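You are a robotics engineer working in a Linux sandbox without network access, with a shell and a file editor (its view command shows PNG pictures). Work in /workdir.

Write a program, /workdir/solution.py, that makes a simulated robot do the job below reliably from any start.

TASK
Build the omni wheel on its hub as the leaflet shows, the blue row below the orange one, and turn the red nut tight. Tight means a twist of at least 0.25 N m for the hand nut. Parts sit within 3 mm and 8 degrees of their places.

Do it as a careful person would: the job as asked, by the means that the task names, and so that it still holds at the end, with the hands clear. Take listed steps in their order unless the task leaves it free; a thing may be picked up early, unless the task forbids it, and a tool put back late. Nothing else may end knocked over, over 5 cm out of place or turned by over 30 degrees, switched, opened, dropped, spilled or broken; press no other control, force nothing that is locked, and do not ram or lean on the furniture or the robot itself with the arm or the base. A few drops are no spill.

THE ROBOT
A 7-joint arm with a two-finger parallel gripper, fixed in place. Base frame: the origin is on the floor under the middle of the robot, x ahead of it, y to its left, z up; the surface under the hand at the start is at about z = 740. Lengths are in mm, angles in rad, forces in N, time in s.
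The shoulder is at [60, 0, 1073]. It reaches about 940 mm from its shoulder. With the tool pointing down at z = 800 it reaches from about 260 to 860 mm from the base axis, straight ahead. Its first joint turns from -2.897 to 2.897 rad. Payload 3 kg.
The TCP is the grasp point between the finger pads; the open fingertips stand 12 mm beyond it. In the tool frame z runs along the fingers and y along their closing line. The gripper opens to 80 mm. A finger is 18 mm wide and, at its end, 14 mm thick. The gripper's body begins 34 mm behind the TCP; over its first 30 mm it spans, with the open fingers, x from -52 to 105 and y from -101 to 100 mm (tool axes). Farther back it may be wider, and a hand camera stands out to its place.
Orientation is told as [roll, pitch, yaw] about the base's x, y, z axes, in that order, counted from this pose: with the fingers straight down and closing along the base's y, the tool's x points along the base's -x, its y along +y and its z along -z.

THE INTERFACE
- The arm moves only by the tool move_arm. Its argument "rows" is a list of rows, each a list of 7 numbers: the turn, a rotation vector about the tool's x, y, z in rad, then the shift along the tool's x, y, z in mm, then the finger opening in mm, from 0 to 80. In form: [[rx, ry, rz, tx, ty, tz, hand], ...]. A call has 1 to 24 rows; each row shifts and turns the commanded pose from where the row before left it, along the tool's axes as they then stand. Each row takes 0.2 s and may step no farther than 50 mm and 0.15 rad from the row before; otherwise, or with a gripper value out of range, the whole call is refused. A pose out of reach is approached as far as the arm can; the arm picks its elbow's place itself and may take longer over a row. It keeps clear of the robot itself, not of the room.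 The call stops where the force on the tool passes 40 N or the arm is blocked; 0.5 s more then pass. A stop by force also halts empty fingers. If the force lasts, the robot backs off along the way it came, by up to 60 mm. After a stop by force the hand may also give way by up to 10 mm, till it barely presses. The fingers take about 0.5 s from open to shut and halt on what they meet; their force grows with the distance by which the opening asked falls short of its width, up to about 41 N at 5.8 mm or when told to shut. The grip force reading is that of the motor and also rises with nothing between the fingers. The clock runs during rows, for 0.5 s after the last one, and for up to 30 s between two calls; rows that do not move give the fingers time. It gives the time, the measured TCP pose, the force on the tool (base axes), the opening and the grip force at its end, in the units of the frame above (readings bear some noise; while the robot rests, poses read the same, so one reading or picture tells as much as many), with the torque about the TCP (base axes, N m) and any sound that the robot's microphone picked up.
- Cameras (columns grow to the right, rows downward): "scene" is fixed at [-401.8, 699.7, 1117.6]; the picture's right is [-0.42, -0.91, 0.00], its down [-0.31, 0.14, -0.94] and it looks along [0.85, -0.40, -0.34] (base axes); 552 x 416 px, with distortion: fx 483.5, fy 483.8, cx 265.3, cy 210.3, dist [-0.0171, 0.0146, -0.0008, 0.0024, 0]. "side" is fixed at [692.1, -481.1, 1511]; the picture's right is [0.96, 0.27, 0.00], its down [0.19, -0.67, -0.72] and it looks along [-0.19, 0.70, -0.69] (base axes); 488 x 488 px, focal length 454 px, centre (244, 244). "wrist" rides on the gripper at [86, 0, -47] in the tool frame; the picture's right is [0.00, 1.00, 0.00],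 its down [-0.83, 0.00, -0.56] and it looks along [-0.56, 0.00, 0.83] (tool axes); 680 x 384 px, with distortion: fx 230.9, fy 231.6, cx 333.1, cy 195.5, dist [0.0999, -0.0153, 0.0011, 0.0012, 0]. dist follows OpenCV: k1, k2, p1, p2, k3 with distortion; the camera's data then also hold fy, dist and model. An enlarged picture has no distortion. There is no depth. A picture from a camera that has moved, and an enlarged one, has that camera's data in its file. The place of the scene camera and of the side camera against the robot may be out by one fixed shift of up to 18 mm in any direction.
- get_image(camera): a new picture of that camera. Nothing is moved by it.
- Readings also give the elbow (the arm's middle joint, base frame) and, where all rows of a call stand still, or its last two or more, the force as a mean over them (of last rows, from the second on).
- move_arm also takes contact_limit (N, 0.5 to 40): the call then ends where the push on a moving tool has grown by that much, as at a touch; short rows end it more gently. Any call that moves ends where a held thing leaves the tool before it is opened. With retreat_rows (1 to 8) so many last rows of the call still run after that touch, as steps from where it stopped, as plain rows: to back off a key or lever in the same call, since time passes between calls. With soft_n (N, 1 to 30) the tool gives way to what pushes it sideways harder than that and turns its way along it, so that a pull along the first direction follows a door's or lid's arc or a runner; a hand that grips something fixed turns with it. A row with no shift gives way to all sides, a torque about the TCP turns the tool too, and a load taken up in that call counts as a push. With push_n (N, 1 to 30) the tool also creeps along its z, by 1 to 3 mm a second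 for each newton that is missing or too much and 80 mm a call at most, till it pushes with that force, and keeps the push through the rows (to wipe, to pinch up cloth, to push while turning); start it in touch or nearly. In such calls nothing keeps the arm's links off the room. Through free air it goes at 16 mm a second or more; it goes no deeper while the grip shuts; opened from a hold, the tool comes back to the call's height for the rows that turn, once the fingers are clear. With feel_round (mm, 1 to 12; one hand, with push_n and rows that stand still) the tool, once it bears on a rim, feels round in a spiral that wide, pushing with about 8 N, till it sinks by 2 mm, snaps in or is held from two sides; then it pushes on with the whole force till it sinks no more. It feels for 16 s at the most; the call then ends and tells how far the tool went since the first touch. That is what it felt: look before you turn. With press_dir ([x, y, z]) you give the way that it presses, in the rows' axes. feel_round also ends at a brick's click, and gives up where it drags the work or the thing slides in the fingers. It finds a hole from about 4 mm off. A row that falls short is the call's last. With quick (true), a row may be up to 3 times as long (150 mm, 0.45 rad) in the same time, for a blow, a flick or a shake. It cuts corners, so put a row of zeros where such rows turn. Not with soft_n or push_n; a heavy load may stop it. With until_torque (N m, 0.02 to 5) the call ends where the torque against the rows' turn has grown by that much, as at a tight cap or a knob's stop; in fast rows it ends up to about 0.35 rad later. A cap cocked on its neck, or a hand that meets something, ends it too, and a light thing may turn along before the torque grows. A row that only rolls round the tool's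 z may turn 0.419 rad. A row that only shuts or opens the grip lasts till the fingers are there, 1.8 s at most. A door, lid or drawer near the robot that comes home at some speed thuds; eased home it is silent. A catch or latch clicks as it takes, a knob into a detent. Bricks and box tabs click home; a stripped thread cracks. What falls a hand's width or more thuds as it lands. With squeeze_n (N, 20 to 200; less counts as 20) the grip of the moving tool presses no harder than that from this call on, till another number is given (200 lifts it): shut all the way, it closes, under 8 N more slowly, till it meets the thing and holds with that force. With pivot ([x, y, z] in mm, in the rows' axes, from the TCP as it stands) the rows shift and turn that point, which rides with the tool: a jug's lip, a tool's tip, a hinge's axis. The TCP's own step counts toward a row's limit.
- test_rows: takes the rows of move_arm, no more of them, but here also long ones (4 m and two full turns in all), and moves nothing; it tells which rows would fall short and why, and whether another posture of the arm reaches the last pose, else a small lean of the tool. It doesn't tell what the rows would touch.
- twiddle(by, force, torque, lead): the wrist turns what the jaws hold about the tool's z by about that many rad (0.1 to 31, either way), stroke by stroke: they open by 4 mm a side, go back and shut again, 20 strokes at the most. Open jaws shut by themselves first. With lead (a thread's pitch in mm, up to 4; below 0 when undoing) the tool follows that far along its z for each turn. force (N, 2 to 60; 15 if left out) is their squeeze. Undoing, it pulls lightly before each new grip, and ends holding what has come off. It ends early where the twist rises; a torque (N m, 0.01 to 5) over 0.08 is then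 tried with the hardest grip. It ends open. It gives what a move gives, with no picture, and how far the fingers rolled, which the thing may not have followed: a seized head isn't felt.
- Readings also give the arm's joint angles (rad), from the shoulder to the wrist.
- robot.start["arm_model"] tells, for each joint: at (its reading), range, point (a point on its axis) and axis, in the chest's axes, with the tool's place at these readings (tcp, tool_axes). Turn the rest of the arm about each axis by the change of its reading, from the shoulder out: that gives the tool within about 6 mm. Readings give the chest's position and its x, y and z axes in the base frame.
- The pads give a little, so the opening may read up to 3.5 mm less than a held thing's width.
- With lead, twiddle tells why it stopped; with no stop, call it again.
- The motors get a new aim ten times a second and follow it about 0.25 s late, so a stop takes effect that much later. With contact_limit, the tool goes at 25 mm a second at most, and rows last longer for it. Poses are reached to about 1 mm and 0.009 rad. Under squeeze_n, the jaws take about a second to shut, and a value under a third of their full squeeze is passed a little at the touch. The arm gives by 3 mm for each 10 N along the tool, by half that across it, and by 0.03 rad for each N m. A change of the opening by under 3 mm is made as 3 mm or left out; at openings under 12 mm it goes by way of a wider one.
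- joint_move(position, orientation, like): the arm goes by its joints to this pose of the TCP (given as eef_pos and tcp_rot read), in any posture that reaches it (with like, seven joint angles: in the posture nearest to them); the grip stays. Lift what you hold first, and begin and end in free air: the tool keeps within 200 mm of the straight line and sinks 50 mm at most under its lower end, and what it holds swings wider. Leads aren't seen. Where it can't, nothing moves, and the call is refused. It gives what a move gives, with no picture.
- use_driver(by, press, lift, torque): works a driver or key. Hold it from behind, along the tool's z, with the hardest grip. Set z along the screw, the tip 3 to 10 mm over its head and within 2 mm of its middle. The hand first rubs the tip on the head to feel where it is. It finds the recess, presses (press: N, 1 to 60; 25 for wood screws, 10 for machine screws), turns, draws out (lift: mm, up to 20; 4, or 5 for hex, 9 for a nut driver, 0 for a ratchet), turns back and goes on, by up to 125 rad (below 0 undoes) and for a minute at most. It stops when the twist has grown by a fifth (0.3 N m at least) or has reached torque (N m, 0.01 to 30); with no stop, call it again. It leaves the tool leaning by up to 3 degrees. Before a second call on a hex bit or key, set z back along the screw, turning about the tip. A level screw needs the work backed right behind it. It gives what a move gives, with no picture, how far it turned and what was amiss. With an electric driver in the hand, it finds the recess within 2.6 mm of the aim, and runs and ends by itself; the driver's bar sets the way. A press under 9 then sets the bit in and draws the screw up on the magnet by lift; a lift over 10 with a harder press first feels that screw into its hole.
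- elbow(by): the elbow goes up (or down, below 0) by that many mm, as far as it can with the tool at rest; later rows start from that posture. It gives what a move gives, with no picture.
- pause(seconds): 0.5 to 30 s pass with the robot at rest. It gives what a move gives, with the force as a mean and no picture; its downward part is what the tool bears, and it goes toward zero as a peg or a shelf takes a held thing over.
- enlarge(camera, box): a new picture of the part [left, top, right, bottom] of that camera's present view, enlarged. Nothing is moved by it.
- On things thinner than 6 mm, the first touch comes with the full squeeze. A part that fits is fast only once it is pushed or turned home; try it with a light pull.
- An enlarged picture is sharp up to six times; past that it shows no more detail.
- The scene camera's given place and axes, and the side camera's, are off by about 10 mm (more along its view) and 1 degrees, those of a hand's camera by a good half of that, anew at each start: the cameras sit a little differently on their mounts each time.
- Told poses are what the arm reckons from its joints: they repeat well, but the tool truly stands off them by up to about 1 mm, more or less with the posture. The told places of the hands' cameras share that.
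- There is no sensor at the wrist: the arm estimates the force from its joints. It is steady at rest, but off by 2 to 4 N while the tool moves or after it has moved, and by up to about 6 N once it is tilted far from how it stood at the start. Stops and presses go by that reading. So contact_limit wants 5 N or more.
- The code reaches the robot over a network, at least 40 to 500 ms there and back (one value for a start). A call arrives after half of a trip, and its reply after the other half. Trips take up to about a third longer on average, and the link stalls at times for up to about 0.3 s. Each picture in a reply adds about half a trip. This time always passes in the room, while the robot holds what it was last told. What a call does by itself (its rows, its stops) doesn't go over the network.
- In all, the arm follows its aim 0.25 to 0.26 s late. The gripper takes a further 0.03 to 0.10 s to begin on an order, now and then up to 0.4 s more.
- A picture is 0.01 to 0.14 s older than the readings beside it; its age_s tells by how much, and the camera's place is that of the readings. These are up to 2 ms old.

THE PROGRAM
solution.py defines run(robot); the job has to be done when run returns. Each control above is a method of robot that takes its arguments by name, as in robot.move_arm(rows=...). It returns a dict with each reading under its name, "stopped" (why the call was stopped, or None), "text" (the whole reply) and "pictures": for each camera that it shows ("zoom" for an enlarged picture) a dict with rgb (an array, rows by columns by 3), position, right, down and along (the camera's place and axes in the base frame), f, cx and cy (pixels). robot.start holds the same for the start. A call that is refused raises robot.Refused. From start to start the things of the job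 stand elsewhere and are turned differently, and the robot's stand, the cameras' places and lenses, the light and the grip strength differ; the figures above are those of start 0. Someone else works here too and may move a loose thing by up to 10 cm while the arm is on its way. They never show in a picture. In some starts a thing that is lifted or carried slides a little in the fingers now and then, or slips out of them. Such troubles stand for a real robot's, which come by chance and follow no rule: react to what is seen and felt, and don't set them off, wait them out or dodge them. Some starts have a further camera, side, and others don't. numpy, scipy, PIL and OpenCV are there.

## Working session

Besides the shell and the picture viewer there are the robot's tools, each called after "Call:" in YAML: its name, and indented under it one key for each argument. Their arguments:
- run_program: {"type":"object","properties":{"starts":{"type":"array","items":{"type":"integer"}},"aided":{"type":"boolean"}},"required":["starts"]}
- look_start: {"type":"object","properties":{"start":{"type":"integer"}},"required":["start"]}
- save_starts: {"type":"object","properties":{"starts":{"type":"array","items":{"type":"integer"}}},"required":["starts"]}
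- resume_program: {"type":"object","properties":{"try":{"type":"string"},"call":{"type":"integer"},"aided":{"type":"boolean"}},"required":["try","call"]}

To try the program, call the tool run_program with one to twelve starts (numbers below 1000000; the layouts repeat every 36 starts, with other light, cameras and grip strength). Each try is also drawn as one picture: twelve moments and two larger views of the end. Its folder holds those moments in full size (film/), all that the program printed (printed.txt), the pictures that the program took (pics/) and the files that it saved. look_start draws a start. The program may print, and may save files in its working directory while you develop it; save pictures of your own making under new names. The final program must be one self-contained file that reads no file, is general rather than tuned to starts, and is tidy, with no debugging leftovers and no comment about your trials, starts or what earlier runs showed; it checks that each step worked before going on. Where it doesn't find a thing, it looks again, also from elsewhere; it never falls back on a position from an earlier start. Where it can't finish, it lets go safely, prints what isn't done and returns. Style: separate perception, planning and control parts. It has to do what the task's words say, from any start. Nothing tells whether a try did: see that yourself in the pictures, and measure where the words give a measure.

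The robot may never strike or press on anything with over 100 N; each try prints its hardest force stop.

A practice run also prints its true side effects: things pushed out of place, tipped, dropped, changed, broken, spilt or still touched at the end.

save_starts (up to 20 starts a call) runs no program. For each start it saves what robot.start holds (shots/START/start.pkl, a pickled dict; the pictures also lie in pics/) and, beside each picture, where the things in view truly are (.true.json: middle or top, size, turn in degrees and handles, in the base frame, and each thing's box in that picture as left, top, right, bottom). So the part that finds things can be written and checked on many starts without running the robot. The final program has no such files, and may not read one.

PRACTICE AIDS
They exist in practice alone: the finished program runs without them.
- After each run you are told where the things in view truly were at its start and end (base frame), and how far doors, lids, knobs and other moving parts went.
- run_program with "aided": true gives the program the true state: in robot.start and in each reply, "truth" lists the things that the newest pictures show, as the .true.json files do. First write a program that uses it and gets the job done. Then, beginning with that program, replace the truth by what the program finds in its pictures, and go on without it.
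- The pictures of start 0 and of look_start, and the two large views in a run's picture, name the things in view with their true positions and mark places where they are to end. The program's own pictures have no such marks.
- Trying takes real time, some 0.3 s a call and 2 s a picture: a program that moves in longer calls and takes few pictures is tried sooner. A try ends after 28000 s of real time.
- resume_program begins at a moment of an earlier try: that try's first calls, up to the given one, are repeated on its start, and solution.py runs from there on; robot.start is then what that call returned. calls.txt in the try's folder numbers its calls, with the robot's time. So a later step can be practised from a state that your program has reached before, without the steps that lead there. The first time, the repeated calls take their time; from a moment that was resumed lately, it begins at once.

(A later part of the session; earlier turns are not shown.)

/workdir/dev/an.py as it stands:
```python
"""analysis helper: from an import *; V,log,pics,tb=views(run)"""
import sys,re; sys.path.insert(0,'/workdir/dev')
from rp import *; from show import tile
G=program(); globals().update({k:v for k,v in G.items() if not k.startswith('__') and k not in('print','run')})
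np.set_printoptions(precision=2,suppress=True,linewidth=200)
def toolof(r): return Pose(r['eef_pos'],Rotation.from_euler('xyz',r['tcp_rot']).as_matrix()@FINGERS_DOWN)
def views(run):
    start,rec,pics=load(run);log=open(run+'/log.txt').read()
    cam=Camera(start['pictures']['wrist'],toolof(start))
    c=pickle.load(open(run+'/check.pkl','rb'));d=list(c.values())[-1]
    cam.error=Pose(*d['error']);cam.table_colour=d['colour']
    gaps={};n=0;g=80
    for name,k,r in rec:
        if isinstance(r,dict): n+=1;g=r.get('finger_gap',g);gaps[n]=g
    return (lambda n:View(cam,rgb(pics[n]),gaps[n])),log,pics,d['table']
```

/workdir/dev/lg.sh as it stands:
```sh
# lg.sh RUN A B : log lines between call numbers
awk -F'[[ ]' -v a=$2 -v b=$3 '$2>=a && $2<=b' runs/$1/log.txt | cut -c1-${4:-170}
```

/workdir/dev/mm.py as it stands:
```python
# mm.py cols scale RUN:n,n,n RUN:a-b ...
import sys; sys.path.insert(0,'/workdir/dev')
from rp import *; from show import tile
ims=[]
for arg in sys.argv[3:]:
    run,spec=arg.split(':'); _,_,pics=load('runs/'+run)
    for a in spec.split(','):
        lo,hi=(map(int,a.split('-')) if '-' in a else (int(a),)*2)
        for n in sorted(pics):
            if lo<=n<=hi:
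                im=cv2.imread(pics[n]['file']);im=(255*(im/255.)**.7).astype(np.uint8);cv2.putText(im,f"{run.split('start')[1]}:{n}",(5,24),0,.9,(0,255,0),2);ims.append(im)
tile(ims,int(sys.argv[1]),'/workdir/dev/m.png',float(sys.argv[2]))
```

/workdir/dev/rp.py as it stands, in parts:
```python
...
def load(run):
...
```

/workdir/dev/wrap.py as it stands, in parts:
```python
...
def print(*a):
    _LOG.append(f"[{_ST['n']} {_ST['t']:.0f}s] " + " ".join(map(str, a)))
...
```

Call:
run_program:
  starts: [46,49,31,47,38,17,18,19,20,21,23,24]

```text
start 46: the program ran to its end; ended at 1217 s after 717 calls; force stops 0; side effects: none; picture: runs/022_start46/film.png
truly, at the start (base frame, mm): slotted carrier middle [345.0, 260.0, 747.0], turned -117.0 degrees; wheel roller middle [610.0, 358.0, 751.0], turned 130.0 degrees; wheel roller middle [730.0, 263.0, 751.0], turned -155.0 degrees; wheel roller middle [501.0, 54.0, 751.0], turned -175.0 degrees; wheel roller middle [655.0, 83.0, 755.0], turned 11.0 degrees; wheel roller middle [425.0, 135.0, 751.0], turned -24.0 degrees; wheel roller middle [677.0, -20.0, 751.0], turned 135.0 degrees; plain cover middle [188.0, 582.0, 744.0], turned -137.0 degrees; slotted carrier middle [398.0, 495.0, 747.0], turned -62.0 degrees; wheel roller middle [857.0, 262.0, 751.0], turned -36.0 degrees; wheel roller middle [576.0, 429.0, 751.0], turned 19.0 degrees; wheel roller middle [516.0, 240.0, 751.0], turned 25.0 degrees; wheel roller middle [866.0, 48.0, 751.0], turned 59.0 degrees; wheel roller middle [659.0, 192.0, 755.0], turned -132.0 degrees; wheel roller middle [598.0, -53.0, 751.0], turned -32.0 degrees; plain cover middle [362.0, 744.0, 744.0], turned 44.0 degrees
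truly, at the end (base frame, mm): slotted carrier middle [470.0, 343.0, 781.0], turned -105.0 degrees; wheel roller middle [486.0, 406.0, 785.0], turned 166.0 degrees; wheel roller middle [454.0, 280.0, 785.0], turned 165.0 degrees; wheel roller middle [516.0, 298.0, 785.0], turned -135.0 degrees; wheel roller middle [483.0, 279.0, 808.0], turned 13.0 degrees; wheel roller middle [424.0, 388.0, 785.0], turned 46.0 degrees; wheel roller middle [456.0, 406.0, 808.0], turned -167.0 degrees; plain cover middle [470.0, 343.0, 792.0], turned -165.0 degrees; slotted carrier middle [470.0, 343.0, 804.0], turned -47.0 degrees; wheel roller middle [532.0, 325.0, 808.0], turned -107.0 degrees; wheel roller middle [533.0, 361.0, 785.0], turned 105.0 degrees; wheel roller middle [407.0, 326.0, 785.0], turned -75.0 degrees; wheel roller middle [408.0, 363.0, 808.0], turned 73.0 degrees; wheel roller middle [422.0, 299.0, 808.0], turned -47.0 degrees; wheel roller middle [517.0, 387.0, 808.0], turned -47.0 degrees; plain cover middle [470.0, 343.0, 815.0], turned 13.0 degrees
[717 1217s] The wheel is built and its nut is tight.

start 49: the program ran to its end; ended at 805 s after 647 calls; force stops 0; side effects: none; picture: runs/022_start49/film.png
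truly, at the start (base frame, mm): slotted carrier middle [177.0, 431.0, 747.0], turned 86.0 degrees; wheel roller middle [277.0, 318.0, 751.0], turned -131.0 degrees; wheel roller middle [359.0, 310.0, 751.0], turned 106.0 degrees; wheel roller middle [562.0, 155.0, 755.0], turned 80.0 degrees; wheel roller middle [572.0, 374.0, 751.0], turned -50.0 degrees; wheel roller middle [542.0, 14.0, 751.0], turned -94.0 degrees; wheel roller middle [579.0, 437.0, 751.0], turned 123.0 degrees; plain cover middle [67.0, 664.0, 744.0], turned 145.0 degrees; slotted carrier middle [351.0, 571.0, 747.0], turned -63.0 degrees; wheel roller middle [388.0, 181.0, 751.0], turned -164.0 degrees; wheel roller middle [454.0, 130.0, 751.0], turned 153.0 degrees; wheel roller middle [787.0, 173.0, 751.0], turned -169.0 degrees; wheel roller middle [487.0, 56.0, 751.0], turned 34.0 degrees; wheel roller middle [795.0, 46.0, 751.0], turned 128.0 degrees; wheel roller middle [428.0, 257.0, 751.0], turned 48.0 degrees; plain cover middle [251.0, 752.0, 744.0], turned -52.0 degrees
truly, at the end (base frame, mm): slotted carrier middle [435.0, 378.0, 781.0], turned 75.0 degrees; wheel roller middle [388.0, 424.0, 785.0], turned -135.0 degrees; wheel roller middle [480.0, 332.0, 785.0], turned 45.0 degrees; wheel roller middle [453.0, 315.0, 808.0], turned 15.0 degrees; wheel roller middle [451.0, 442.0, 785.0], turned -15.0 degrees; wheel roller middle [480.0, 425.0, 808.0], turned -45.0 degrees; wheel roller middle [373.0, 395.0, 808.0], turned 75.0 degrees; plain cover middle [435.0, 378.0, 792.0], turned 75.0 degrees; slotted carrier middle [435.0, 378.0, 804.0], turned -105.0 degrees; wheel roller middle [372.0, 362.0, 785.0], turned -75.0 degrees; wheel roller middle [418.0, 316.0, 785.0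], turned 166.0 degrees; wheel roller middle [418.0, 440.0, 808.0], turned -165.0 degrees; wheel roller middle [497.0, 362.0, 808.0], turned 75.0 degrees; wheel roller middle [390.0, 332.0, 808.0], turned 135.0 degrees; wheel roller middle [497.0, 396.0, 785.0], turned 105.0 degrees; plain cover middle [435.0, 378.0, 815.0], turned -105.0 degrees
[647 805s] The wheel is built and its nut is tight.

start 31: the program ran to its end; ended at 900 s after 587 calls; force stops 0; side effects: none; picture: runs/022_start31/film.png
truly, at the start (base frame, mm): slotted carrier middle [182.0, 458.0, 747.0], turned -46.0 degrees; wheel roller middle [428.0, 286.0, 751.0], turned 108.0 degrees; wheel roller middle [337.0, 210.0, 751.0], turned 170.0 degrees; wheel roller middle [483.0, 472.0, 751.0], turned -81.0 degrees; wheel roller middle [261.0, 281.0, 751.0], turned -130.0 degrees; wheel roller middle [404.0, 148.0, 751.0], turned 102.0 degrees; wheel roller middle [588.0, 50.0, 751.0], turned -154.0 degrees; plain cover middle [16.0, 576.0, 744.0], turned -175.0 degrees; slotted carrier middle [348.0, 577.0, 747.0], turned 70.0 degrees; wheel roller middle [302.0, 356.0, 751.0], turned -169.0 degrees; wheel roller middle [594.0, -32.0, 751.0], turned -90.0 degrees; wheel roller middle [339.0, 305.0, 751.0], turned 44.0 degrees; wheel roller middle [479.0, 192.0, 755.0], turned -103.0 degrees; wheel roller middle [738.0, 126.0, 751.0], turned -82.0 degrees; wheel roller middle [649.0, 401.0, 751.0], turned 115.0 degrees; plain cover middle [153.0, 757.0, 744.0], turned 180.0 degrees
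truly, at the end (base frame, mm): slotted carrier middle [399.0, 414.0, 781.0], turned -45.0 degrees; wheel roller middle [354.0, 459.0, 785.0], turned -135.0 degrees; wheel roller middle [383.0, 351.0, 785.0], turned 164.0 degrees; wheel roller middle [385.0, 476.0, 808.0], turned 14.0 degrees; wheel roller middle [337.0, 398.0, 785.0], turned 105.0 degrees; wheel roller middle [446.0, 459.0, 808.0], turned 133.0 degrees; wheel roller middle [338.0, 433.0, 808.0], turned -106.0 degrees; plain cover middle [399.0, 414.0, 792.0], turned 135.0 degrees; slotted carrier middle [399.0, 414.0, 804.0], turned 74.0 degrees; wheel roller middle [462.0, 431.0, 785.0], turned -76.0 degrees; wheel roller middle [415.0, 351.0, 808.0], turned 14.0 degrees; wheel roller middle [416.0, 477.0, 785.0], turned -15.0 degrees; wheel roller middle [462.0, 396.0, 808.0], turned -106.0 degrees; wheel roller middle [353.0, 369.0, 808.0], turned -46.0 degrees; wheel roller middle [445.0, 368.0, 785.0], turned 44.0 degrees; plain cover middle [400.0, 414.0, 815.0], turned 134.0 degrees
[587 900s] The wheel is built and its nut is tight.

start 47: the program ran to its end; ended at 1309 s after 1056 calls; force stops 0; side effects: none; picture: runs/022_start47/film.png
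truly, at the start (base frame, mm): slotted carrier middle [504.0, -16.0, 747.0], turned 96.0 degrees; wheel roller middle [884.0, -330.0, 751.0], turned 90.0 degrees; wheel roller middle [432.0, -353.0, 751.0], turned 108.0 degrees; wheel roller middle [738.0, -216.0, 751.0], turned 22.0 degrees; wheel roller middle [717.0, -30.0, 751.0], turned -110.0 degrees; wheel roller middle [559.0, -522.0, 751.0], turned 20.0 degrees; wheel roller middle [717.0, -363.0, 751.0], turned -165.0 degrees; plain cover middle [528.0, 388.0, 744.0], turned -23.0 degrees; slotted carrier middle [712.0, 183.0, 747.0], turned -92.0 degrees; wheel roller middle [626.0, -117.0, 752.0], turned -111.0 degrees; wheel roller middle [506.0, -217.0, 755.0], turned 47.0 degrees; wheel roller middle [708.0, -442.0, 751.0], turned -115.0 degrees; wheel roller middle [636.0, -458.0, 751.0], turned -137.0 degrees; wheel roller middle [745.0, -98.0, 751.0], turned 18.0 degrees; wheel roller middle [437.0, -240.0, 751.0], turned -1.0 degrees; plain cover middle [746.0, 396.0, 744.0], turned 149.0 degrees
truly, at the end (base frame, mm): slotted carrier middle [625.0, -40.0, 781.0], turned 91.0 degrees; wheel roller middle [914.0, -339.0, 751.0], turned 145.0 degrees; wheel roller middle [657.0, 16.0, 808.0], turned 149.0 degrees; wheel roller middle [568.0, -8.0, 785.0], turned 61.0 degrees; wheel roller middle [626.0, -105.0, 785.0], turned -179.0 degrees; wheel roller middle [593.0, -96.0, 808.0], turned -30.0 degrees; wheel roller middle [690.0, -40.0, 808.0], turned -90.0 degrees; plain cover middle [625.0, -40.0, 792.0], turned -89.0 degrees; slotted carrier middle [625.0, -40.0, 804.0], turned -90.0 degrees; wheel roller middle [625.0, 25.0, 785.0], turned -180.0 degrees; wheel roller middle [569.0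, -73.0, 785.0], turned 121.0 degrees; wheel roller middle [593.0, 17.0, 808.0], turned -150.0 degrees; wheel roller middle [560.0, -39.0, 808.0], turned -91.0 degrees; wheel roller middle [681.0, -6.0, 785.0], turned -59.0 degrees; wheel roller middle [682.0, -71.0, 785.0], turned 61.0 degrees; plain cover middle [746.0, 396.0, 744.0], turned 149.0 degrees
rying again: there is no clear way.
[649 758s] Trying again: there is no clear way.
[741 878s] Trying again: there is no clear way.
[753 897s] Trying again: there is no clear way.
[845 1016s] Trying again: there is no clear way.
[857 1037s] Trying again: there is no clear way.
[949 1161s] Trying again: there is no clear way.
[961 1183s] Trying again: there is no clear way.
[1053 1302s] Trying again: there is no clear way.
[1056 1308s] Stopped at the orange row's rollers: it went wrong too often.

start 38: the program ran to its end; ended at 964 s after 700 calls; force stops 0; side effects: none; picture: runs/022_start38/film.png
truly, at the start (base frame, mm): slotted carrier middle [215.0, 469.0, 747.0], turned -114.0 degrees; wheel roller middle [361.0, 284.0, 751.0], turned -165.0 degrees; wheel roller middle [529.0, 512.0, 751.0], turned 152.0 degrees; wheel roller middle [609.0, 71.0, 751.0], turned -169.0 degrees; wheel roller middle [498.0, 145.0, 751.0], turned 154.0 degrees; wheel roller middle [776.0, 82.0, 751.0], turned -180.0 degrees; wheel roller middle [533.0, 214.0, 755.0], turned 55.0 degrees; plain cover middle [34.0, 678.0, 744.0], turned -24.0 degrees; slotted carrier middle [351.0, 617.0, 747.0], turned -41.0 degrees; wheel roller middle [399.0, 379.0, 751.0], turned 149.0 degrees; wheel roller middle [695.0, 271.0, 755.0], turned 63.0 degrees; wheel roller middle [467.0, 231.0, 753.0],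 turned -131.0 degrees; wheel roller middle [784.0, 325.0, 751.0], turned 136.0 degrees; wheel roller middle [569.0, 118.0, 751.0], turned -102.0 degrees; wheel roller middle [410.0, 201.0, 751.0], turned 159.0 degrees; plain cover middle [199.0, 820.0, 744.0], turned -144.0 degrees
truly, at the end (base frame, mm): slotted carrier middle [435.0, 449.0, 781.0], turned -164.0 degrees; wheel roller middle [482.0, 405.0, 785.0], turned -134.0 degrees; wheel roller middle [388.0, 493.0, 785.0], turned -134.0 degrees; wheel roller middle [481.0, 494.0, 808.0], turned -46.0 degrees; wheel roller middle [373.0, 430.0, 785.0], turned 106.0 degrees; wheel roller middle [373.0, 466.0, 808.0], turned 74.0 degrees; wheel roller middle [450.0, 386.0, 808.0], turned -166.0 degrees; plain cover middle [435.0, 449.0, 792.0], turned -44.0 degrees; slotted carrier middle [435.0, 449.0, 804.0], turned -46.0 degrees; wheel roller middle [450.0, 512.0, 785.0], turned 166.0 degrees; wheel roller middle [497.0, 431.0, 808.0], turned 74.0 degrees; wheel roller middle [389.0, 404.0, 808.0], turned -46.0 degrees; wheel roller middle [420.0, 386.0, 785.0], turned -14.0 degrees; wheel roller middle [419.0, 511.0, 808.0], turned 14.0 degrees; wheel roller middle [497.0, 468.0, 785.0], turned -74.0 degrees; plain cover middle [435.0, 449.0, 815.0], turned -106.0 degrees
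[700 964s] The wheel is built and its nut is tight.

start 17: the program ran to its end; ended at 857 s after 601 calls; force stops 0; side effects: none; picture: runs/022_start17/film.png
truly, at the start (base frame, mm): slotted carrier middle [168.0, 436.0, 747.0], turned 116.0 degrees; wheel roller middle [369.0, 176.0, 751.0], turned -88.0 degrees; wheel roller middle [520.0, 292.0, 755.0], turned -118.0 degrees; wheel roller middle [327.0, 368.0, 751.0], turned 167.0 degrees; wheel roller middle [444.0, 505.0, 751.0], turned -93.0 degrees; wheel roller middle [720.0, 320.0, 751.0], turned 135.0 degrees; wheel roller middle [582.0, 1.0, 751.0], turned 67.0 degrees; plain cover middle [52.0, 643.0, 744.0], turned 130.0 degrees; slotted carrier middle [282.0, 596.0, 747.0], turned -49.0 degrees; wheel roller middle [427.0, 111.0, 751.0], turned 173.0 degrees; wheel roller middle [662.0, 378.0, 751.0], turned -106.0 degrees; wheel roller middle [389.0, 296.0, 751.0], turned -165.0 degrees; wheel roller middle [836.0, 99.0, 751.0], turned 173.0 degrees; wheel roller middle [295.0, 267.0, 751.0], turned -142.0 degrees; wheel roller middle [484.0, 358.0, 751.0], turned -117.0 degrees; plain cover middle [184.0, 793.0, 744.0], turned 71.0 degrees
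truly, at the end (base frame, mm): slotted carrier middle [399.0, 414.0, 781.0], turned 73.0 degrees; wheel roller middle [380.0, 352.0, 785.0], turned -16.0 degrees; wheel roller middle [337.0, 430.0, 808.0], turned -105.0 degrees; wheel roller middle [353.0, 368.0, 808.0], turned -45.0 degrees; wheel roller middle [418.0, 476.0, 785.0], turned 163.0 degrees; wheel roller middle [383.0, 476.0, 808.0], turned -165.0 degrees; wheel roller middle [416.0, 351.0, 808.0], turned -165.0 degrees; plain cover middle [399.0, 414.0, 792.0], turned 73.0 degrees; slotted carrier middle [399.0, 414.0, 804.0], turned -45.0 degrees; wheel roller middle [445.0, 459.0, 808.0], turned -45.0 degrees; wheel roller middle [444.0, 367.0, 785.0], turned -137.0 degrees; wheel roller middle [462.0, 429.0, 785.0], turned -77.0 degrees; wheel roller middle [462.0, 398.0, 808.0], turned 75.0 degrees; wheel roller middle [355.0, 461.0, 785.0], turned -137.0 degrees; wheel roller middle [336.0, 399.0, 785.0], turned -77.0 degrees; plain cover middle [399.0, 414.0, 815.0], turned 15.0 degrees
[601 857s] The wheel is built and its nut is tight.

start 18: the program ran to its end; ended at 849 s after 572 calls; force stops 0; side effects: none; picture: runs/022_start18/film.png
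truly, at the start (base frame, mm): slotted carrier middle [285.0, 234.0, 747.0], turned -20.0 degrees; wheel roller middle [874.0, 73.0, 751.0], turned -19.0 degrees; wheel roller middle [480.0, 11.0, 751.0], turned -124.0 degrees; wheel roller middle [691.0, -6.0, 751.0], turned 79.0 degrees; wheel roller middle [570.0, 344.0, 751.0], turned 9.0 degrees; wheel roller middle [413.0, 37.0, 751.0], turned 153.0 degrees; wheel roller middle [815.0, 46.0, 751.0], turned -72.0 degrees; plain cover middle [77.0, 447.0, 744.0], turned 130.0 degrees; slotted carrier middle [370.0, 457.0, 747.0], turned -117.0 degrees; wheel roller middle [774.0, 100.0, 751.0], turned 87.0 degrees; wheel roller middle [670.0, -75.0, 751.0], turned 116.0 degrees; wheel roller middle [749.0, 180.0, 751.0], turned -173.0 degrees; wheel roller middle [370.0, 127.0, 751.0], turned -151.0 degrees; wheel roller middle [658.0, 256.0, 751.0], turned -45.0 degrees; wheel roller middle [512.0, 385.0, 751.0], turned 168.0 degrees; plain cover middle [314.0, 721.0, 744.0], turned 38.0 degrees
truly, at the end (base frame, mm): slotted carrier middle [435.0, 307.0, 781.0], turned -47.0 degrees; wheel roller middle [497.0, 290.0, 808.0], turned 74.0 degrees; wheel roller middle [371.0, 293.0, 785.0], turned -77.0 degrees; wheel roller middle [373.0, 325.0, 808.0], turned 74.0 degrees; wheel roller middle [497.0, 323.0, 785.0], turned -77.0 degrees; wheel roller middle [390.0, 356.0, 785.0], turned -137.0 degrees; wheel roller middle [451.0, 244.0, 808.0], turned 14.0 degrees; plain cover middle [435.0, 308.0, 792.0], turned 73.0 degrees; slotted carrier middle [435.0, 307.0, 804.0], turned -106.0 degrees; wheel roller middle [419.0, 370.0, 808.0], turned -166.0 degrees; wheel roller middle [388.0, 262.0, 808.0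], turned 134.0 degrees; wheel roller middle [479.0, 260.0, 785.0], turned 43.0 degrees; wheel roller middle [453.0, 370.0, 785.0], turned 163.0 degrees; wheel roller middle [481.0, 353.0, 808.0], turned -46.0 degrees; wheel roller middle [415.0, 245.0, 785.0], turned 163.0 degrees; plain cover middle [435.0, 307.0, 815.0], turned 14.0 degrees
[58 99s] Trying again: a move was cut short (stopped in row 4: the held thing left the tool; the commanded pose is now the measured one).
[572 849s] The wheel is built and its nut is tight.

start 19: the program ran to its end; ended at 913 s after 663 calls; force stops 0; side effects: none; picture: runs/022_start19/film.png
truly, at the start (base frame, mm): slotted carrier middle [209.0, 350.0, 747.0], turned 48.0 degrees; wheel roller middle [534.0, 332.0, 751.0], turned 138.0 degrees; wheel roller middle [735.0, -83.0, 751.0], turned -149.0 degrees; wheel roller middle [296.0, 257.0, 751.0], turned 90.0 degrees; wheel roller middle [410.0, 133.0, 751.0], turned 86.0 degrees; wheel roller middle [367.0, 358.0, 751.0], turned 110.0 degrees; wheel roller middle [709.0, 189.0, 751.0], turned -58.0 degrees; plain cover middle [65.0, 521.0, 744.0], turned -105.0 degrees; slotted carrier middle [314.0, 489.0, 747.0], turned -49.0 degrees; wheel roller middle [552.0, 375.0, 751.0], turned 128.0 degrees; wheel roller middle [448.0, 57.0, 751.0], turned -72.0 degrees; wheel roller middle [803.0, 49.0, 751.0], turned 89.0 degrees; wheel roller middle [507.0, -13.0, 751.0], turned 159.0 degrees; wheel roller middle [463.0, 459.0, 751.0], turned 114.0 degrees; wheel roller middle [427.0, 222.0, 751.0], turned 176.0 degrees; plain cover middle [241.0, 717.0, 744.0], turned 0.0 degrees
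truly, at the end (base frame, mm): slotted carrier middle [435.0, 308.0, 781.0], turned 13.0 degrees; wheel roller middle [498.0, 323.0, 785.0], turned 103.0 degrees; wheel roller middle [497.0, 289.0, 808.0], turned -107.0 degrees; wheel roller middle [454.0, 369.0, 785.0], turned 163.0 degrees; wheel roller middle [372.0, 294.0, 785.0], turned 103.0 degrees; wheel roller middle [419.0, 370.0, 808.0], turned -167.0 degrees; wheel roller middle [479.0, 260.0, 785.0], turned -137.0 degrees; plain cover middle [435.0, 308.0, 792.0], turned -167.0 degrees; slotted carrier middle [435.0, 307.0, 804.0], turned -47.0 degrees; wheel roller middle [373.0, 326.0, 808.0], turned 74.0 degrees; wheel roller middle [416.0, 246.0, 785.0], turned -17.0 degrees; wheel roller middle [450.0, 245.0, 808.0], turned 13.0 degrees; wheel roller middle [482.0, 352.0, 808.0], turned 133.0 degrees; wheel roller middle [391.0, 355.0, 785.0], turned 43.0 degrees; wheel roller middle [389.0, 263.0, 808.0], turned 133.0 degrees; plain cover middle [435.0, 307.0, 815.0], turned -47.0 degrees
[663 913s] The wheel is built and its nut is tight.

start 20: the program ran to its end; ended at 904 s after 607 calls; force stops 0; side effects: none; picture: runs/022_start20/film.png
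truly, at the start (base frame, mm): slotted carrier middle [128.0, 418.0, 747.0], turned -32.0 degrees; wheel roller middle [405.0, 52.0, 751.0], turned -111.0 degrees; wheel roller middle [385.0, 110.0, 751.0], turned 29.0 degrees; wheel roller middle [586.0, 344.0, 751.0], turned 65.0 degrees; wheel roller middle [600.0, 64.0, 751.0], turned 72.0 degrees; wheel roller middle [391.0, 488.0, 751.0], turned -57.0 degrees; wheel roller middle [449.0, 301.0, 751.0], turned 36.0 degrees; plain cover middle [-34.0, 615.0, 744.0], turned 7.0 degrees; slotted carrier middle [285.0, 564.0, 747.0], turned -146.0 degrees; wheel roller middle [295.0, 269.0, 751.0], turned 65.0 degrees; wheel roller middle [539.0, 383.0, 751.0], turned -106.0 degrees; wheel roller middle [687.0, 100.0, 751.0], turned -138.0 degrees; wheel roller middle [651.0, 270.0, 751.0], turned 19.0 degrees; wheel roller middle [211.0, 265.0, 751.0], turned 35.0 degrees; wheel roller middle [510.0, -15.0, 751.0], turned -32.0 degrees; plain cover middle [137.0, 735.0, 744.0], turned 45.0 degrees
truly, at the end (base frame, mm): slotted carrier middle [364.0, 378.0, 781.0], turned -47.0 degrees; wheel roller middle [350.0, 442.0, 808.0], turned 13.0 degrees; wheel roller middle [408.0, 330.0, 785.0], turned 43.0 degrees; wheel roller middle [346.0, 316.0, 785.0], turned -17.0 degrees; wheel roller middle [302.0, 397.0, 808.0], turned 73.0 degrees; wheel roller middle [428.0, 393.0, 785.0], turned -78.0 degrees; wheel roller middle [426.0, 359.0, 808.0], turned 73.0 degrees; plain cover middle [364.0, 378.0, 792.0], turned -47.0 degrees; slotted carrier middle [364.0, 378.0, 804.0], turned -167.0 degrees; wheel roller middle [384.0, 440.0, 785.0], turned 163.0 degrees; wheel roller middle [321.0, 426.0, 785.0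], turned -137.0 degrees; wheel roller middle [379.0, 315.0, 808.0], turned -167.0 degrees; wheel roller middle [411.0, 423.0, 808.0], turned 132.0 degrees; wheel roller middle [301.0, 364.0, 785.0], turned 103.0 degrees; wheel roller middle [317.0, 334.0, 808.0], turned 133.0 degrees; plain cover middle [364.0, 378.0, 815.0], turned 13.0 degrees
[137 191s] Trying again: there is no clear way.
[179 239s] Trying again: there is no clear way.
[607 904s] The wheel is built and its nut is tight.

start 21: the program ran to its end; ended at 841 s after 585 calls; force stops 0; side effects: none; picture: runs/022_start21/film.png
truly, at the start (base frame, mm): slotted carrier middle [238.0, 426.0, 747.0], turned 62.0 degrees; wheel roller middle [393.0, 262.0, 751.0], turned 90.0 degrees; wheel roller middle [475.0, 111.0, 751.0], turned -103.0 degrees; wheel roller middle [699.0, 126.0, 751.0], turned 65.0 degrees; wheel roller middle [451.0, 201.0, 751.0], turned 132.0 degrees; wheel roller middle [664.0, 421.0, 751.0], turned -120.0 degrees; wheel roller middle [555.0, 420.0, 751.0], turned -127.0 degrees; plain cover middle [87.0, 718.0, 744.0], turned 143.0 degrees; slotted carrier middle [372.0, 603.0, 747.0], turned -152.0 degrees; wheel roller middle [568.0, 55.0, 751.0], turned -10.0 degrees; wheel roller middle [692.0, 360.0, 751.0], turned 95.0 degrees; wheel roller middle [821.0, 164.0, 751.0], turned -90.0 degrees; wheel roller middle [315.0, 300.0, 751.0], turned 152.0 degrees; wheel roller middle [431.0, 336.0, 751.0], turned -75.0 degrees; wheel roller middle [765.0, 288.0, 751.0], turned 6.0 degrees; plain cover middle [308.0, 797.0, 744.0], turned -136.0 degrees
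truly, at the end (base frame, mm): slotted carrier middle [435.0, 449.0, 781.0], turned 14.0 degrees; wheel roller middle [390.0, 496.0, 785.0], turned 44.0 degrees; wheel roller middle [419.0, 511.0, 808.0], turned 14.0 degrees; wheel roller middle [389.0, 404.0, 808.0], turned 134.0 degrees; wheel roller middle [417.0, 387.0, 785.0], turned 164.0 degrees; wheel roller middle [372.0, 434.0, 785.0], turned -76.0 degrees; wheel roller middle [498.0, 465.0, 785.0], turned -76.0 degrees; plain cover middle [435.0, 449.0, 792.0], turned 134.0 degrees; slotted carrier middle [435.0, 449.0, 804.0], turned -106.0 degrees; wheel roller middle [451.0, 386.0, 808.0], turned 14.0 degrees; wheel roller middle [481.0, 494.0, 808.0], turned 134.0 degrees; wheel roller middle [497.0, 431.0, 808.0], turned -106.0 degrees; wheel roller middle [452.0, 512.0, 785.0], turned 164.0 degrees; wheel roller middle [480.0, 403.0, 785.0], turned -136.0 degrees; wheel roller middle [373.0, 466.0, 808.0], turned -106.0 degrees; plain cover middle [435.0, 449.0, 815.0], turned -166.0 degrees
[585 841s] The wheel is built and its nut is tight.

start 23: the program ran to its end; ended at 899 s after 632 calls; force stops 0; side effects: none; picture: runs/022_start23/film.png
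truly, at the start (base frame, mm): slotted carrier middle [154.0, 392.0, 747.0], turned -160.0 degrees; wheel roller middle [304.0, 277.0, 751.0], turned 178.0 degrees; wheel roller middle [511.0, -15.0, 751.0], turned -125.0 degrees; wheel roller middle [382.0, 94.0, 751.0], turned -132.0 degrees; wheel roller middle [438.0, 52.0, 751.0], turned -146.0 degrees; wheel roller middle [464.0, 271.0, 751.0], turned 71.0 degrees; wheel roller middle [768.0, 212.0, 751.0], turned 27.0 degrees; plain cover middle [-19.0, 581.0, 744.0], turned -49.0 degrees; slotted carrier middle [302.0, 517.0, 747.0], turned -43.0 degrees; wheel roller middle [752.0, 270.0, 751.0], turned 24.0 degrees; wheel roller middle [482.0, 385.0, 751.0], turned -30.0 degrees; wheel roller middle [362.0, 235.0, 751.0], turned 122.0 degrees; wheel roller middle [475.0, 7.0, 751.0], turned 43.0 degrees; wheel roller middle [745.0, 32.0, 751.0], turned 55.0 degrees; wheel roller middle [529.0, 337.0, 751.0], turned -149.0 degrees; plain cover middle [142.0, 708.0, 744.0], turned -104.0 degrees
truly, at the end (base frame, mm): slotted carrier middle [399.0, 343.0, 781.0], turned -166.0 degrees; wheel roller middle [417.0, 406.0, 785.0], turned 163.0 degrees; wheel roller middle [337.0, 361.0, 808.0], turned -107.0 degrees; wheel roller middle [336.0, 327.0, 785.0], turned -76.0 degrees; wheel roller middle [381.0, 281.0, 785.0], turned 163.0 degrees; wheel roller middle [413.0, 280.0, 808.0], turned -166.0 degrees; wheel roller middle [352.0, 299.0, 808.0], turned 134.0 degrees; plain cover middle [399.0, 343.0, 792.0], turned -106.0 degrees; slotted carrier middle [399.0, 343.0, 804.0], turned -47.0 degrees; wheel roller middle [384.0, 406.0, 808.0], turned 13.0 degrees; wheel roller middle [444.0, 296.0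, 785.0], turned 43.0 degrees; wheel roller middle [462.0, 358.0, 785.0], turned 104.0 degrees; wheel roller middle [446.0, 388.0, 808.0], turned 133.0 degrees; wheel roller middle [461.0, 325.0, 808.0], turned 73.0 degrees; wheel roller middle [355.0, 390.0, 785.0], turned -136.0 degrees; plain cover middle [399.0, 343.0, 815.0], turned -167.0 degrees
[632 899s] The wheel is built and its nut is tight.

start 24: the program ran to its end; ended at 869 s after 582 calls; force stops 0; side effects: none; picture: runs/022_start24/film.png
truly, at the start (base frame, mm): slotted carrier middle [142.0, 450.0, 747.0], turned -48.0 degrees; wheel roller middle [321.0, 240.0, 751.0], turned 54.0 degrees; wheel roller middle [730.0, 125.0, 751.0], turned -46.0 degrees; wheel roller middle [445.0, 348.0, 752.0], turned 131.0 degrees; wheel roller middle [560.0, 16.0, 751.0], turned -3.0 degrees; wheel roller middle [357.0, 116.0, 751.0], turned 104.0 degrees; wheel roller middle [389.0, 262.0, 751.0], turned -15.0 degrees; plain cover middle [-51.0, 586.0, 744.0], turned 79.0 degrees; slotted carrier middle [268.0, 593.0, 747.0], turned 149.0 degrees; wheel roller middle [233.0, 352.0, 751.0], turned -175.0 degrees; wheel roller middle [703.0, 290.0, 751.0], turned -34.0 degrees; wheel roller middle [719.0, 56.0, 751.0], turned 17.0 degrees; wheel roller middle [672.0, 90.0, 751.0], turned 41.0 degrees; wheel roller middle [432.0, 439.0, 751.0], turned 119.0 degrees; wheel roller middle [573.0, 354.0, 751.0], turned 4.0 degrees; plain cover middle [100.0, 746.0, 744.0], turned -26.0 degrees
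truly, at the end (base frame, mm): slotted carrier middle [364.0, 379.0, 781.0], turned -106.0 degrees; wheel roller middle [382.0, 441.0, 785.0], turned -16.0 degrees; wheel roller middle [317.0, 335.0, 808.0], turned 133.0 degrees; wheel roller middle [426.0, 359.0, 808.0], turned 73.0 degrees; wheel roller middle [350.0, 442.0, 808.0], turned 13.0 degrees; wheel roller middle [347.0, 316.0, 785.0], turned -16.0 degrees; wheel roller middle [409.0, 332.0, 785.0], turned 44.0 degrees; plain cover middle [364.0, 379.0, 792.0], turned 14.0 degrees; slotted carrier middle [364.0, 378.0, 804.0], turned 133.0 degrees; wheel roller middle [427.0, 395.0, 785.0], turned -76.0 degrees; wheel roller middle [412.0, 422.0, 808.0], turned 133.0 degrees; wheel roller middle [379.0, 315.0, 808.0], turned 13.0 degrees; wheel roller middle [303.0, 397.0, 808.0], turned 73.0 degrees; wheel roller middle [319.0, 425.0, 785.0], turned -136.0 degrees; wheel roller middle [301.0, 363.0, 785.0], turned -76.0 degrees; plain cover middle [364.0, 378.0, 815.0], turned -47.0 degrees
[318 417s] Trying again: a move was cut short (stopped in row 4: the held thing left the tool; the commanded pose is now the measured one).
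[582 868s] The wheel is built and its nut is tight.
```

```bash
cd /workdir; grep -n "88[0-9]\.[0-9] -3\|9[01][0-9]\.[0-9] -3" runs/022_start47/log.txt | head -5;  sh dev/lg.sh 022_start47 500 660 220 | grep -v "SEAT\|strays\|ONHUB"; echo; sh dev/lg.sh 022_start20 110 200 220
```

```text
188:[515 575s]  measured roller [ 883.8 -329.3  751.4] yaw 89.7 tilt 0.1 q 0.94
[504 557s]   feel short 0.2 [591.6 -95.6 816. ] [-0.6, 0.0, 1.3]
[505 557s]   in dz -0.0 q 0.77 kin [0.2 0.2 1.4]
[507 560s]  released roller [592.1 -95.8 810.1] yaw -30.4 tilt 0.3 q 0.00
[508 560s]   carrier [624.8 -39.8 797.7] -0.69 q 0.95
[515 575s]  measured roller [ 883.8 -329.3  751.4] yaw 89.7 tilt 0.1 q 0.94
[518 579s]   feel short 1.1 [ 877.  -327.9  757.6] [-0.9, 0.3, -1.2]
[520 582s] Trying again: the fingers didn't get hold of the part.
[533 600s] Trying again: there is no clear way.
[545 621s] Trying again: there is no clear way.
[637 738s] Trying again: there is no clear way.
[649 758s] Trying again: there is no clear way.

[114 173s]   feel short 0.6 [428.9 395.4 796.3] [0.6, -0.5, 0.9]
[115 173s]   in dz -0.2 q 0.95 kin [-0.3 -0.1  2. ]
[117 176s]  released roller [426.4 394.5 787.8] yaw 105.0 tilt 16.8 q 0.00
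[118 176s]   carrier [363.  378.  774.8] 15.38 q 0.96
[124 184s]  measured roller [294.6 268.6 751.4] yaw 65.0 tilt 0.6 q 0.93
[126 188s]   feel short 0.2 [294.  267.7 757.5] [-0.3, 0.8, 0.2]
[128 191s]  picked final=True gap 20.1 open 34 tilt 9 hand [-1.   0.   5.9] yaw 180
[129 191s]   held [-0.   0.1  6.7] moved [0.1 0.1 0.5] turn [-0.  -0.3 -0.1] q 0.88
[130 191s]   test: would fall short: row 4, 5 (row 4: joint 1 at its end (1 is at the shoulder); short by 34.0 mm and 0.244 rad; another posture of t
[131 191s]   test: would fall short: row 5, 6 (row 5: joint 1 at its end (1 is at the shoulder); short by 17.0 mm and 0.157 rad; another posture of t
[132 191s]   test: would fall short: row 4, 5 (row 4: joint 1 at its end (1 is at the shoulder); short by 41.0 mm and 0.297 rad; another posture of t
[133 191s]   test: would fall short: row 5, 6 (row 5: joint 1 at its end (1 is at the shoulder); short by 22.0 mm and 0.192 rad; another posture of t
[134 191s]   test: would fall short: row 4, 5 (row 4: joint 1 at its end (1 is at the shoulder); short by 49.0 mm and 0.367 rad; another posture of t
[135 191s]   test: would fall short: row 5, 6 (row 5: joint 1 at its end (1 is at the shoulder); short by 29.0 mm and 0.262 rad; another posture of t
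[136 191s]   test: would fall short: row 4, 5 (row 4: joint 1 at its end (1 is at the shoulder); short by 56.0 mm and 0.419 rad; another posture of t
[137 191s]   test: would fall short: row 5, 6 (row 5: joint 1 at its end (1 is at the shoulder); short by 35.0 mm and 0.332 rad; another posture of t
[137 191s] Trying again: there is no clear way.
[143 206s]   feel short 0.9 [193.5 368.5 758.6] [1.5, -0.8, -0.2]
[145 209s]  released roller [192.7 367.5 752.1] yaw -135.0 tilt 0.5 q 0.00
[155 219s]   test: would fall short: row 2 (row 2: joint 1 at its end (1 is at the shoulder); short by 20.0 mm and 0.349 rad; another posture of the 
[156 219s]   test: would fall short: row 3 (row 3: joint 1 at its end (1 is at the shoulder); short by 14.0 mm and 0.314 rad; another posture of the 
[157 219s]   test: would fall short: row 1 (row 1: joint 1 at its end (1 is at the shoulder); short by 17.0 mm and 0.192 rad; another posture of the 
[160 223s] ONHUB blueCarrier [363.5 377.9 774.7] yaw 15.4 tilt 0.1 q 0.93 dz 0.2 dyaw 0.1
[160 223s] SEAT 0 True off [ 0.2 -0.4 -0. ] axle -0.8 q 0.87
[160 223s] SEAT 1 False off [-0.6  2.4 -0. ] axle -1.3 q 0.06
[160 223s] SEAT 2 False off [0.9 0.6 0. ] axle -7.3 q 0.06
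[160 223s] SEAT 3 False off [-0.  -0.3 -0. ] axle 0.5 q 0.08
[160 223s] SEAT 4 False off [ 0.2  0.3 -0. ] axle 0.3 q 0.13
[160 223s] SEAT 5 False off [-0.9  0.6  0. ] axle 4.8 q 0.08
[160 223s] strays 
[166 232s]  measured roller [192.1 367.2 751.4] yaw 45.0 tilt 2.9 q 0.88
[168 236s]   feel short 0.7 [191.7 367.7 757.2] [-0.6, 0.3, -1.8]
[170 239s]  picked final=True gap 20.1 open 34 tilt 3 hand [0. 0. 6.] yaw 180
[171 239s]   held [-0.2  0.1  5.8] moved [0.  0.1 0.1] turn [-0.   1.  -0.1] q 0.97
[172 239s]   test: would fall short: row 3, 4 (row 3: joint 1 at its end (1 is at the shoulder); short by 51.0 mm and 0.244 rad; another posture of t
[173 239s]   test: would fall short: row 3, 4 (row 3: joint 1 at its end (1 is at the shoulder); short by 70.0 mm and 0.367 rad; another posture of t
[174 239s]   test: would fall short: row 5, 6 (row 5: joint 1 at its end (1 is at the shoulder); short by 34.0 mm and 0.384 rad; another posture of t
[175 239s]   test: would fall short: row 5, 6 (row 5: joint 1 at its end (1 is at the shoulder); short by 43.0 mm and 0.454 rad; another posture of t
[176 239s]   test: would fall short: row 3, 4 (row 3: joint 1 at its end (1 is at the shoulder); short by 83.0 mm and 0.436 rad; another posture of t
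[177 239s]   test: would fall short: row 5, 6 (row 5: joint 1 at its end (1 is at the shoulder); short by 50.0 mm and 0.559 rad; another posture of t
[178 239s]   test: would fall short: row 3, 4 (row 3: joint 1 at its end (1 is at the shoulder); short by 98.0 mm and 0.524 rad; another posture of t
[179 239s]   test: would fall short: row 4, 5, 6 (row 4: joint 1 at its end (1 is at the shoulder); short by 6.0 mm and 0.07 rad; another posture of 
[179 239s] Trying again: there is no clear way.
[184 250s]   feel short 0.6 [192.9 367.4 758. ] [0.7, 0.1, 0.7]
[186 253s]  released roller [193.  367.8 752.2] yaw 44.8 tilt 0.4 q 0.00
[196 263s]   test: would fall short: row 2 (row 2: joint 1 at its end (1 is at the shoulder); short by 18.0 mm and 0.314 rad; another posture of the 
[197 263s]   test: would fall short: row 3 (row 3: joint 1 at its end (1 is at the shoulder); short by 12.0 mm and 0.279 rad; another posture of the 
[198 263s]   test: would fall short: row 1 (row 1: joint 1 at its end (1 is at the shoulder); short by 16.0 mm and 0.175 rad; another posture of the 
```

```bash
cd /workdir && python - <<'EOF'
import sys; sys.path.insert(0,'dev')
from an import *
for run,a,b in (('runs/022_start47',509,534),('runs/022_start20',100,146)):
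    start,rec,pics=load(run);n=0
    for name,k,r in rec:
        if isinstance(r,dict):
            n+=1
            if a<=n<=b and 'joint angles' in r and name=='move_arm': print(n,name,np.array(r['eef_pos']),np.array(r['tcp_rot']),r['finger_gap'],np.array(r['joint angles']),r['ft_force'],k['rows'][-1][-1])
            elif a<=n<=b and name=='test_rows' and 'short' in r['text'] and n in(130,131): print(n,r['text'][:600])
EOF
python dev/mm.py 3 0.8 022_start47:512,515,516,518,519,520,523
```

```text
510 move_arm [ 830.5 -296.2  907.2] [-0.    0.38  2.62] 80.1 [-0.15  0.93 -0.3   1.23  0.27  0.64 -3.1 ] [-1.1, 2.0, 1.0] 80.0
511 move_arm [ 840.9 -305.2  908.8] [-0.    0.4   2.76] 80.1 [-0.23  0.96 -0.22  1.16  0.27  0.65 -3.26] [-0.7, 0.8, -1.1] 80.0
514 move_arm [ 846.9 -324.   788.8] [-0.01  0.79  2.99] 62.0 [-0.65  1.26  0.38  1.18 -0.09  0.01 -3.56] [0.2, 3.4, -0.9] 62.0
516 move_arm [ 858.9 -325.   777.2] [-0.01  0.79  2.99] 62.0 [-0.62  1.33  0.38  1.06 -0.1   0.05 -3.57] [-2.3, 1.1, -2.1] 62.0
517 move_arm [ 858.6 -325.5  777.2] [-0.01  0.79  2.99] 62.0 [-0.64  1.34  0.4   1.06 -0.17  0.05 -3.52] [-1.1, 1.2, -3.0] 62.0
518 move_arm [ 877.  -327.9  757.6] [0.01 0.78 3.  ] 62.0 [-0.61  1.53  0.48  0.75 -0.35  0.18 -3.44] [-0.9, 0.3, -1.2] 62.0
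519 move_arm [ 877.  -327.9  757.7] [0.01 0.78 3.  ] 0.0 [-0.61  1.53  0.48  0.75 -0.35  0.18 -3.44] [-0.2, 1.2, -1.8] 0.0
520 move_arm [ 877.7 -328.2  757.6] [0.01 0.78 3.  ] 61.8 [-0.61  1.54  0.48  0.74 -0.35  0.19 -3.45] [-1.3, 0.8, -2.3] 62.0
521 move_arm [ 860.  -325.7  863.6] [0.01 0.78 3.  ] 61.8 [-0.73  1.16  0.47  1.2  -0.47  0.13 -3.25] [-0.9, 2.1, -3.9] 62.0
523 move_arm [ 836.2 -302.4  937.7] [0.01 0.4  2.76] 79.9 [-0.59  0.91  0.34  1.19 -0.4   0.69 -2.94] [-2.1, 2.1, -2.6] 80.0
526 move_arm [629.5 -46.4 948.1] [-0.    0.01  1.13] 79.9 [-0.25  0.23  0.17  2.12 -0.06  0.8  -1.17] [-0.8, 0.9, 0.8] 80.0
529 move_arm [677.  -35.5 937.3] [-0.    0.42  0.23] 79.9 [-0.05  0.6   0.04  1.51 -0.12  1.44 -0.21] [-1.1, -0.2, 2.0] 80.0
532 move_arm [ 848.  -320.3  903.8] [ 0.   -0.3  -0.38] 79.9 [-0.35  1.1  -0.08  0.86  0.09  0.89 -0.04] [-1.8, 1.2, -2.3] 80.0
101 move_arm [390.6 487.  787.7] [0.   0.01 2.15] 33.7 [ 1.4   0.64 -0.41  2.03  0.45  0.56 -1.47] [0.5, 1.5, 0.6] 33.6
102 move_arm [390.4 487.9 787.8] [-0.    0.    2.15] 33.7 [ 1.4   0.64 -0.41  2.03  0.46  0.56 -1.48] [0.6, 0.1, 0.2] 33.6
103 move_arm [390.4 488.3 760.1] [-0.    0.    2.15] 33.7 [ 1.36  0.7  -0.36  2.01  0.48  0.51 -1.49] [1.6, 0.1, 0.4] 33.6
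104 move_arm [390.4 488.3 760.1] [-0.    0.    2.15] 19.7 [ 1.36  0.7  -0.36  2.01  0.48  0.51 -1.49] [1.4, 0.3, -0.3] 0.0
105 move_arm [390.5 488.1 805.3] [-0.    0.    2.15] 19.7 [ 1.42  0.6  -0.44  2.04  0.45  0.58 -1.47] [0.9, 0.5, 0.5] 0.0
108 move_arm [429.2 395.5 819.1] [ 0.29 -0.01  1.84] 19.7 [ 1.26  0.56 -0.49  2.03  0.52  0.94 -1.41] [1.0, 0.2, 1.2] 0.0
110 move_arm [428.6 395.5 808.7] [ 0.29 -0.01  1.84] 19.7 [ 1.25  0.58 -0.48  2.02  0.53  0.92 -1.42] [0.3, 1.0, 0.4] 0.0
111 move_arm [428.8 396.1 800.3] [ 0.3  -0.01  1.83] 19.7 [ 1.24  0.6  -0.46  2.01  0.54  0.92 -1.42] [1.3, 0.0, -0.1] 0.0
112 move_arm [428.9 395.3 801.4] [ 0.3  -0.01  1.83] 19.7 [ 1.24  0.6  -0.47  2.01  0.54  0.92 -1.42] [1.1, 0.7, -0.1] 0.0
113 move_arm [428.9 396.2 800.3] [ 0.29 -0.02  1.84] 19.7 [ 1.24  0.6  -0.46  2.02  0.54  0.91 -1.44] [1.3, 0.0, 0.3] 0.0
114 move_arm [428.9 395.4 796.3] [ 0.29 -0.01  1.83] 19.7 [ 1.23  0.61 -0.46  2.02  0.54  0.9  -1.43] [0.6, -0.5, 0.9] 0.0
116 move_arm [428.8 395.5 796.3] [ 0.3  -0.01  1.83] 27.9 [ 1.23  0.61 -0.46  2.01  0.54  0.91 -1.43] [0.6, -0.1, 0.5] 27.7
117 move_arm [441.7 398.4 839. ] [ 0.3  -0.01  1.83] 27.9 [ 1.25  0.55 -0.51  1.98  0.5   1.   -1.4 ] [0.6, -0.3, -1.0] 27.7
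120 move_arm [287.3 264.8 902.4] [0.   0.   0.85] 79.9 [ 1.34 -0.3  -0.55  2.87 -0.3   0.55  0.22] [1.4, 0.3, -1.1] 80.0
123 move_arm [290.1 260.3 803. ] [ 0.   -0.17  1.13] 33.8 [ 2.32 -0.77 -1.9   2.77 -1.68  0.59  0.79] [0.5, 0.2, 1.0] 33.6
125 move_arm [292.8 263.3 784.1] [ 0.   -0.17  1.13] 33.8 [ 2.4  -0.82 -1.99  2.74 -1.76  0.61  0.84] [0.3, 0.9, -0.3] 33.6
126 move_arm [294.  267.7 757.5] [-0.   -0.16  1.14] 33.8 [ 2.48 -0.89 -2.08  2.68 -1.85  0.64  0.89] [-0.3, 0.8, 0.2] 33.6
127 move_arm [294.  267.6 757.5] [-0.   -0.16  1.14] 20.1 [ 2.48 -0.89 -2.08  2.68 -1.85  0.64  0.89] [-0.2, 0.8, 0.0] 0.0
128 move_arm [294.2 267.6 802.2] [-0.   -0.16  1.14] 20.1 [ 2.35 -0.78 -1.91  2.75 -1.66  0.61  0.78] [0.5, -0.1, 0.1] 0.0
130 would fall short: row 4, 5 (row 4: joint 1 at its end (1 is at the shoulder); short by 34.0 mm and 0.244 rad; another posture of the arm reaches the last pose)
131 would fall short: row 5, 6 (row 5: joint 1 at its end (1 is at the shoulder); short by 17.0 mm and 0.157 rad; another posture of the arm reaches the last pose)
138 move_arm [294.3 267.7 802.2] [-0.   -0.16  1.14] 20.1 [ 2.35 -0.78 -1.91  2.75 -1.66  0.61  0.78] [0.6, -0.2, 0.1] 0.0
139 move_arm [294.1 268.1 870.9] [-0.   -0.16  1.14] 20.1 [ 2.05 -0.75 -1.52  2.83 -1.34  0.68  0.58] [0.6, -0.6, -1.1] 0.0
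141 move_arm [193.8 368.6 793. ] [ 0.01 -0.18 -2.36] 20.1 [ 2.84 -1.13 -1.85  2.51 -1.32  1.11 -1.89] [0.7, 0.8, 0.3] 0.0
142 move_arm [193.7 368.5 793.1] [ 0.01 -0.18 -2.36] 20.1 [ 2.84 -1.13 -1.85  2.51 -1.32  1.1  -1.89] [0.7, 0.6, 0.4] 0.0
143 move_arm [193.5 368.5 758.6] [ 0.01 -0.18 -2.36] 20.1 [ 2.86 -1.25 -1.92  2.47 -1.46  1.16 -1.85] [1.5, -0.8, -0.2] 0.0
144 move_arm [193.5 368.5 758.6] [ 0.01 -0.18 -2.36] 32.0 [ 2.86 -1.25 -1.92  2.47 -1.46  1.16 -1.85] [1.5, -0.8, 0.2] 32.1
145 move_arm [199.4 373.8 802.6] [ 0.01 -0.18 -2.36] 32.0 [ 2.81 -1.22 -1.8   2.49 -1.35  1.21 -1.89] [1.1, 0.3, 0.4] 32.1
```

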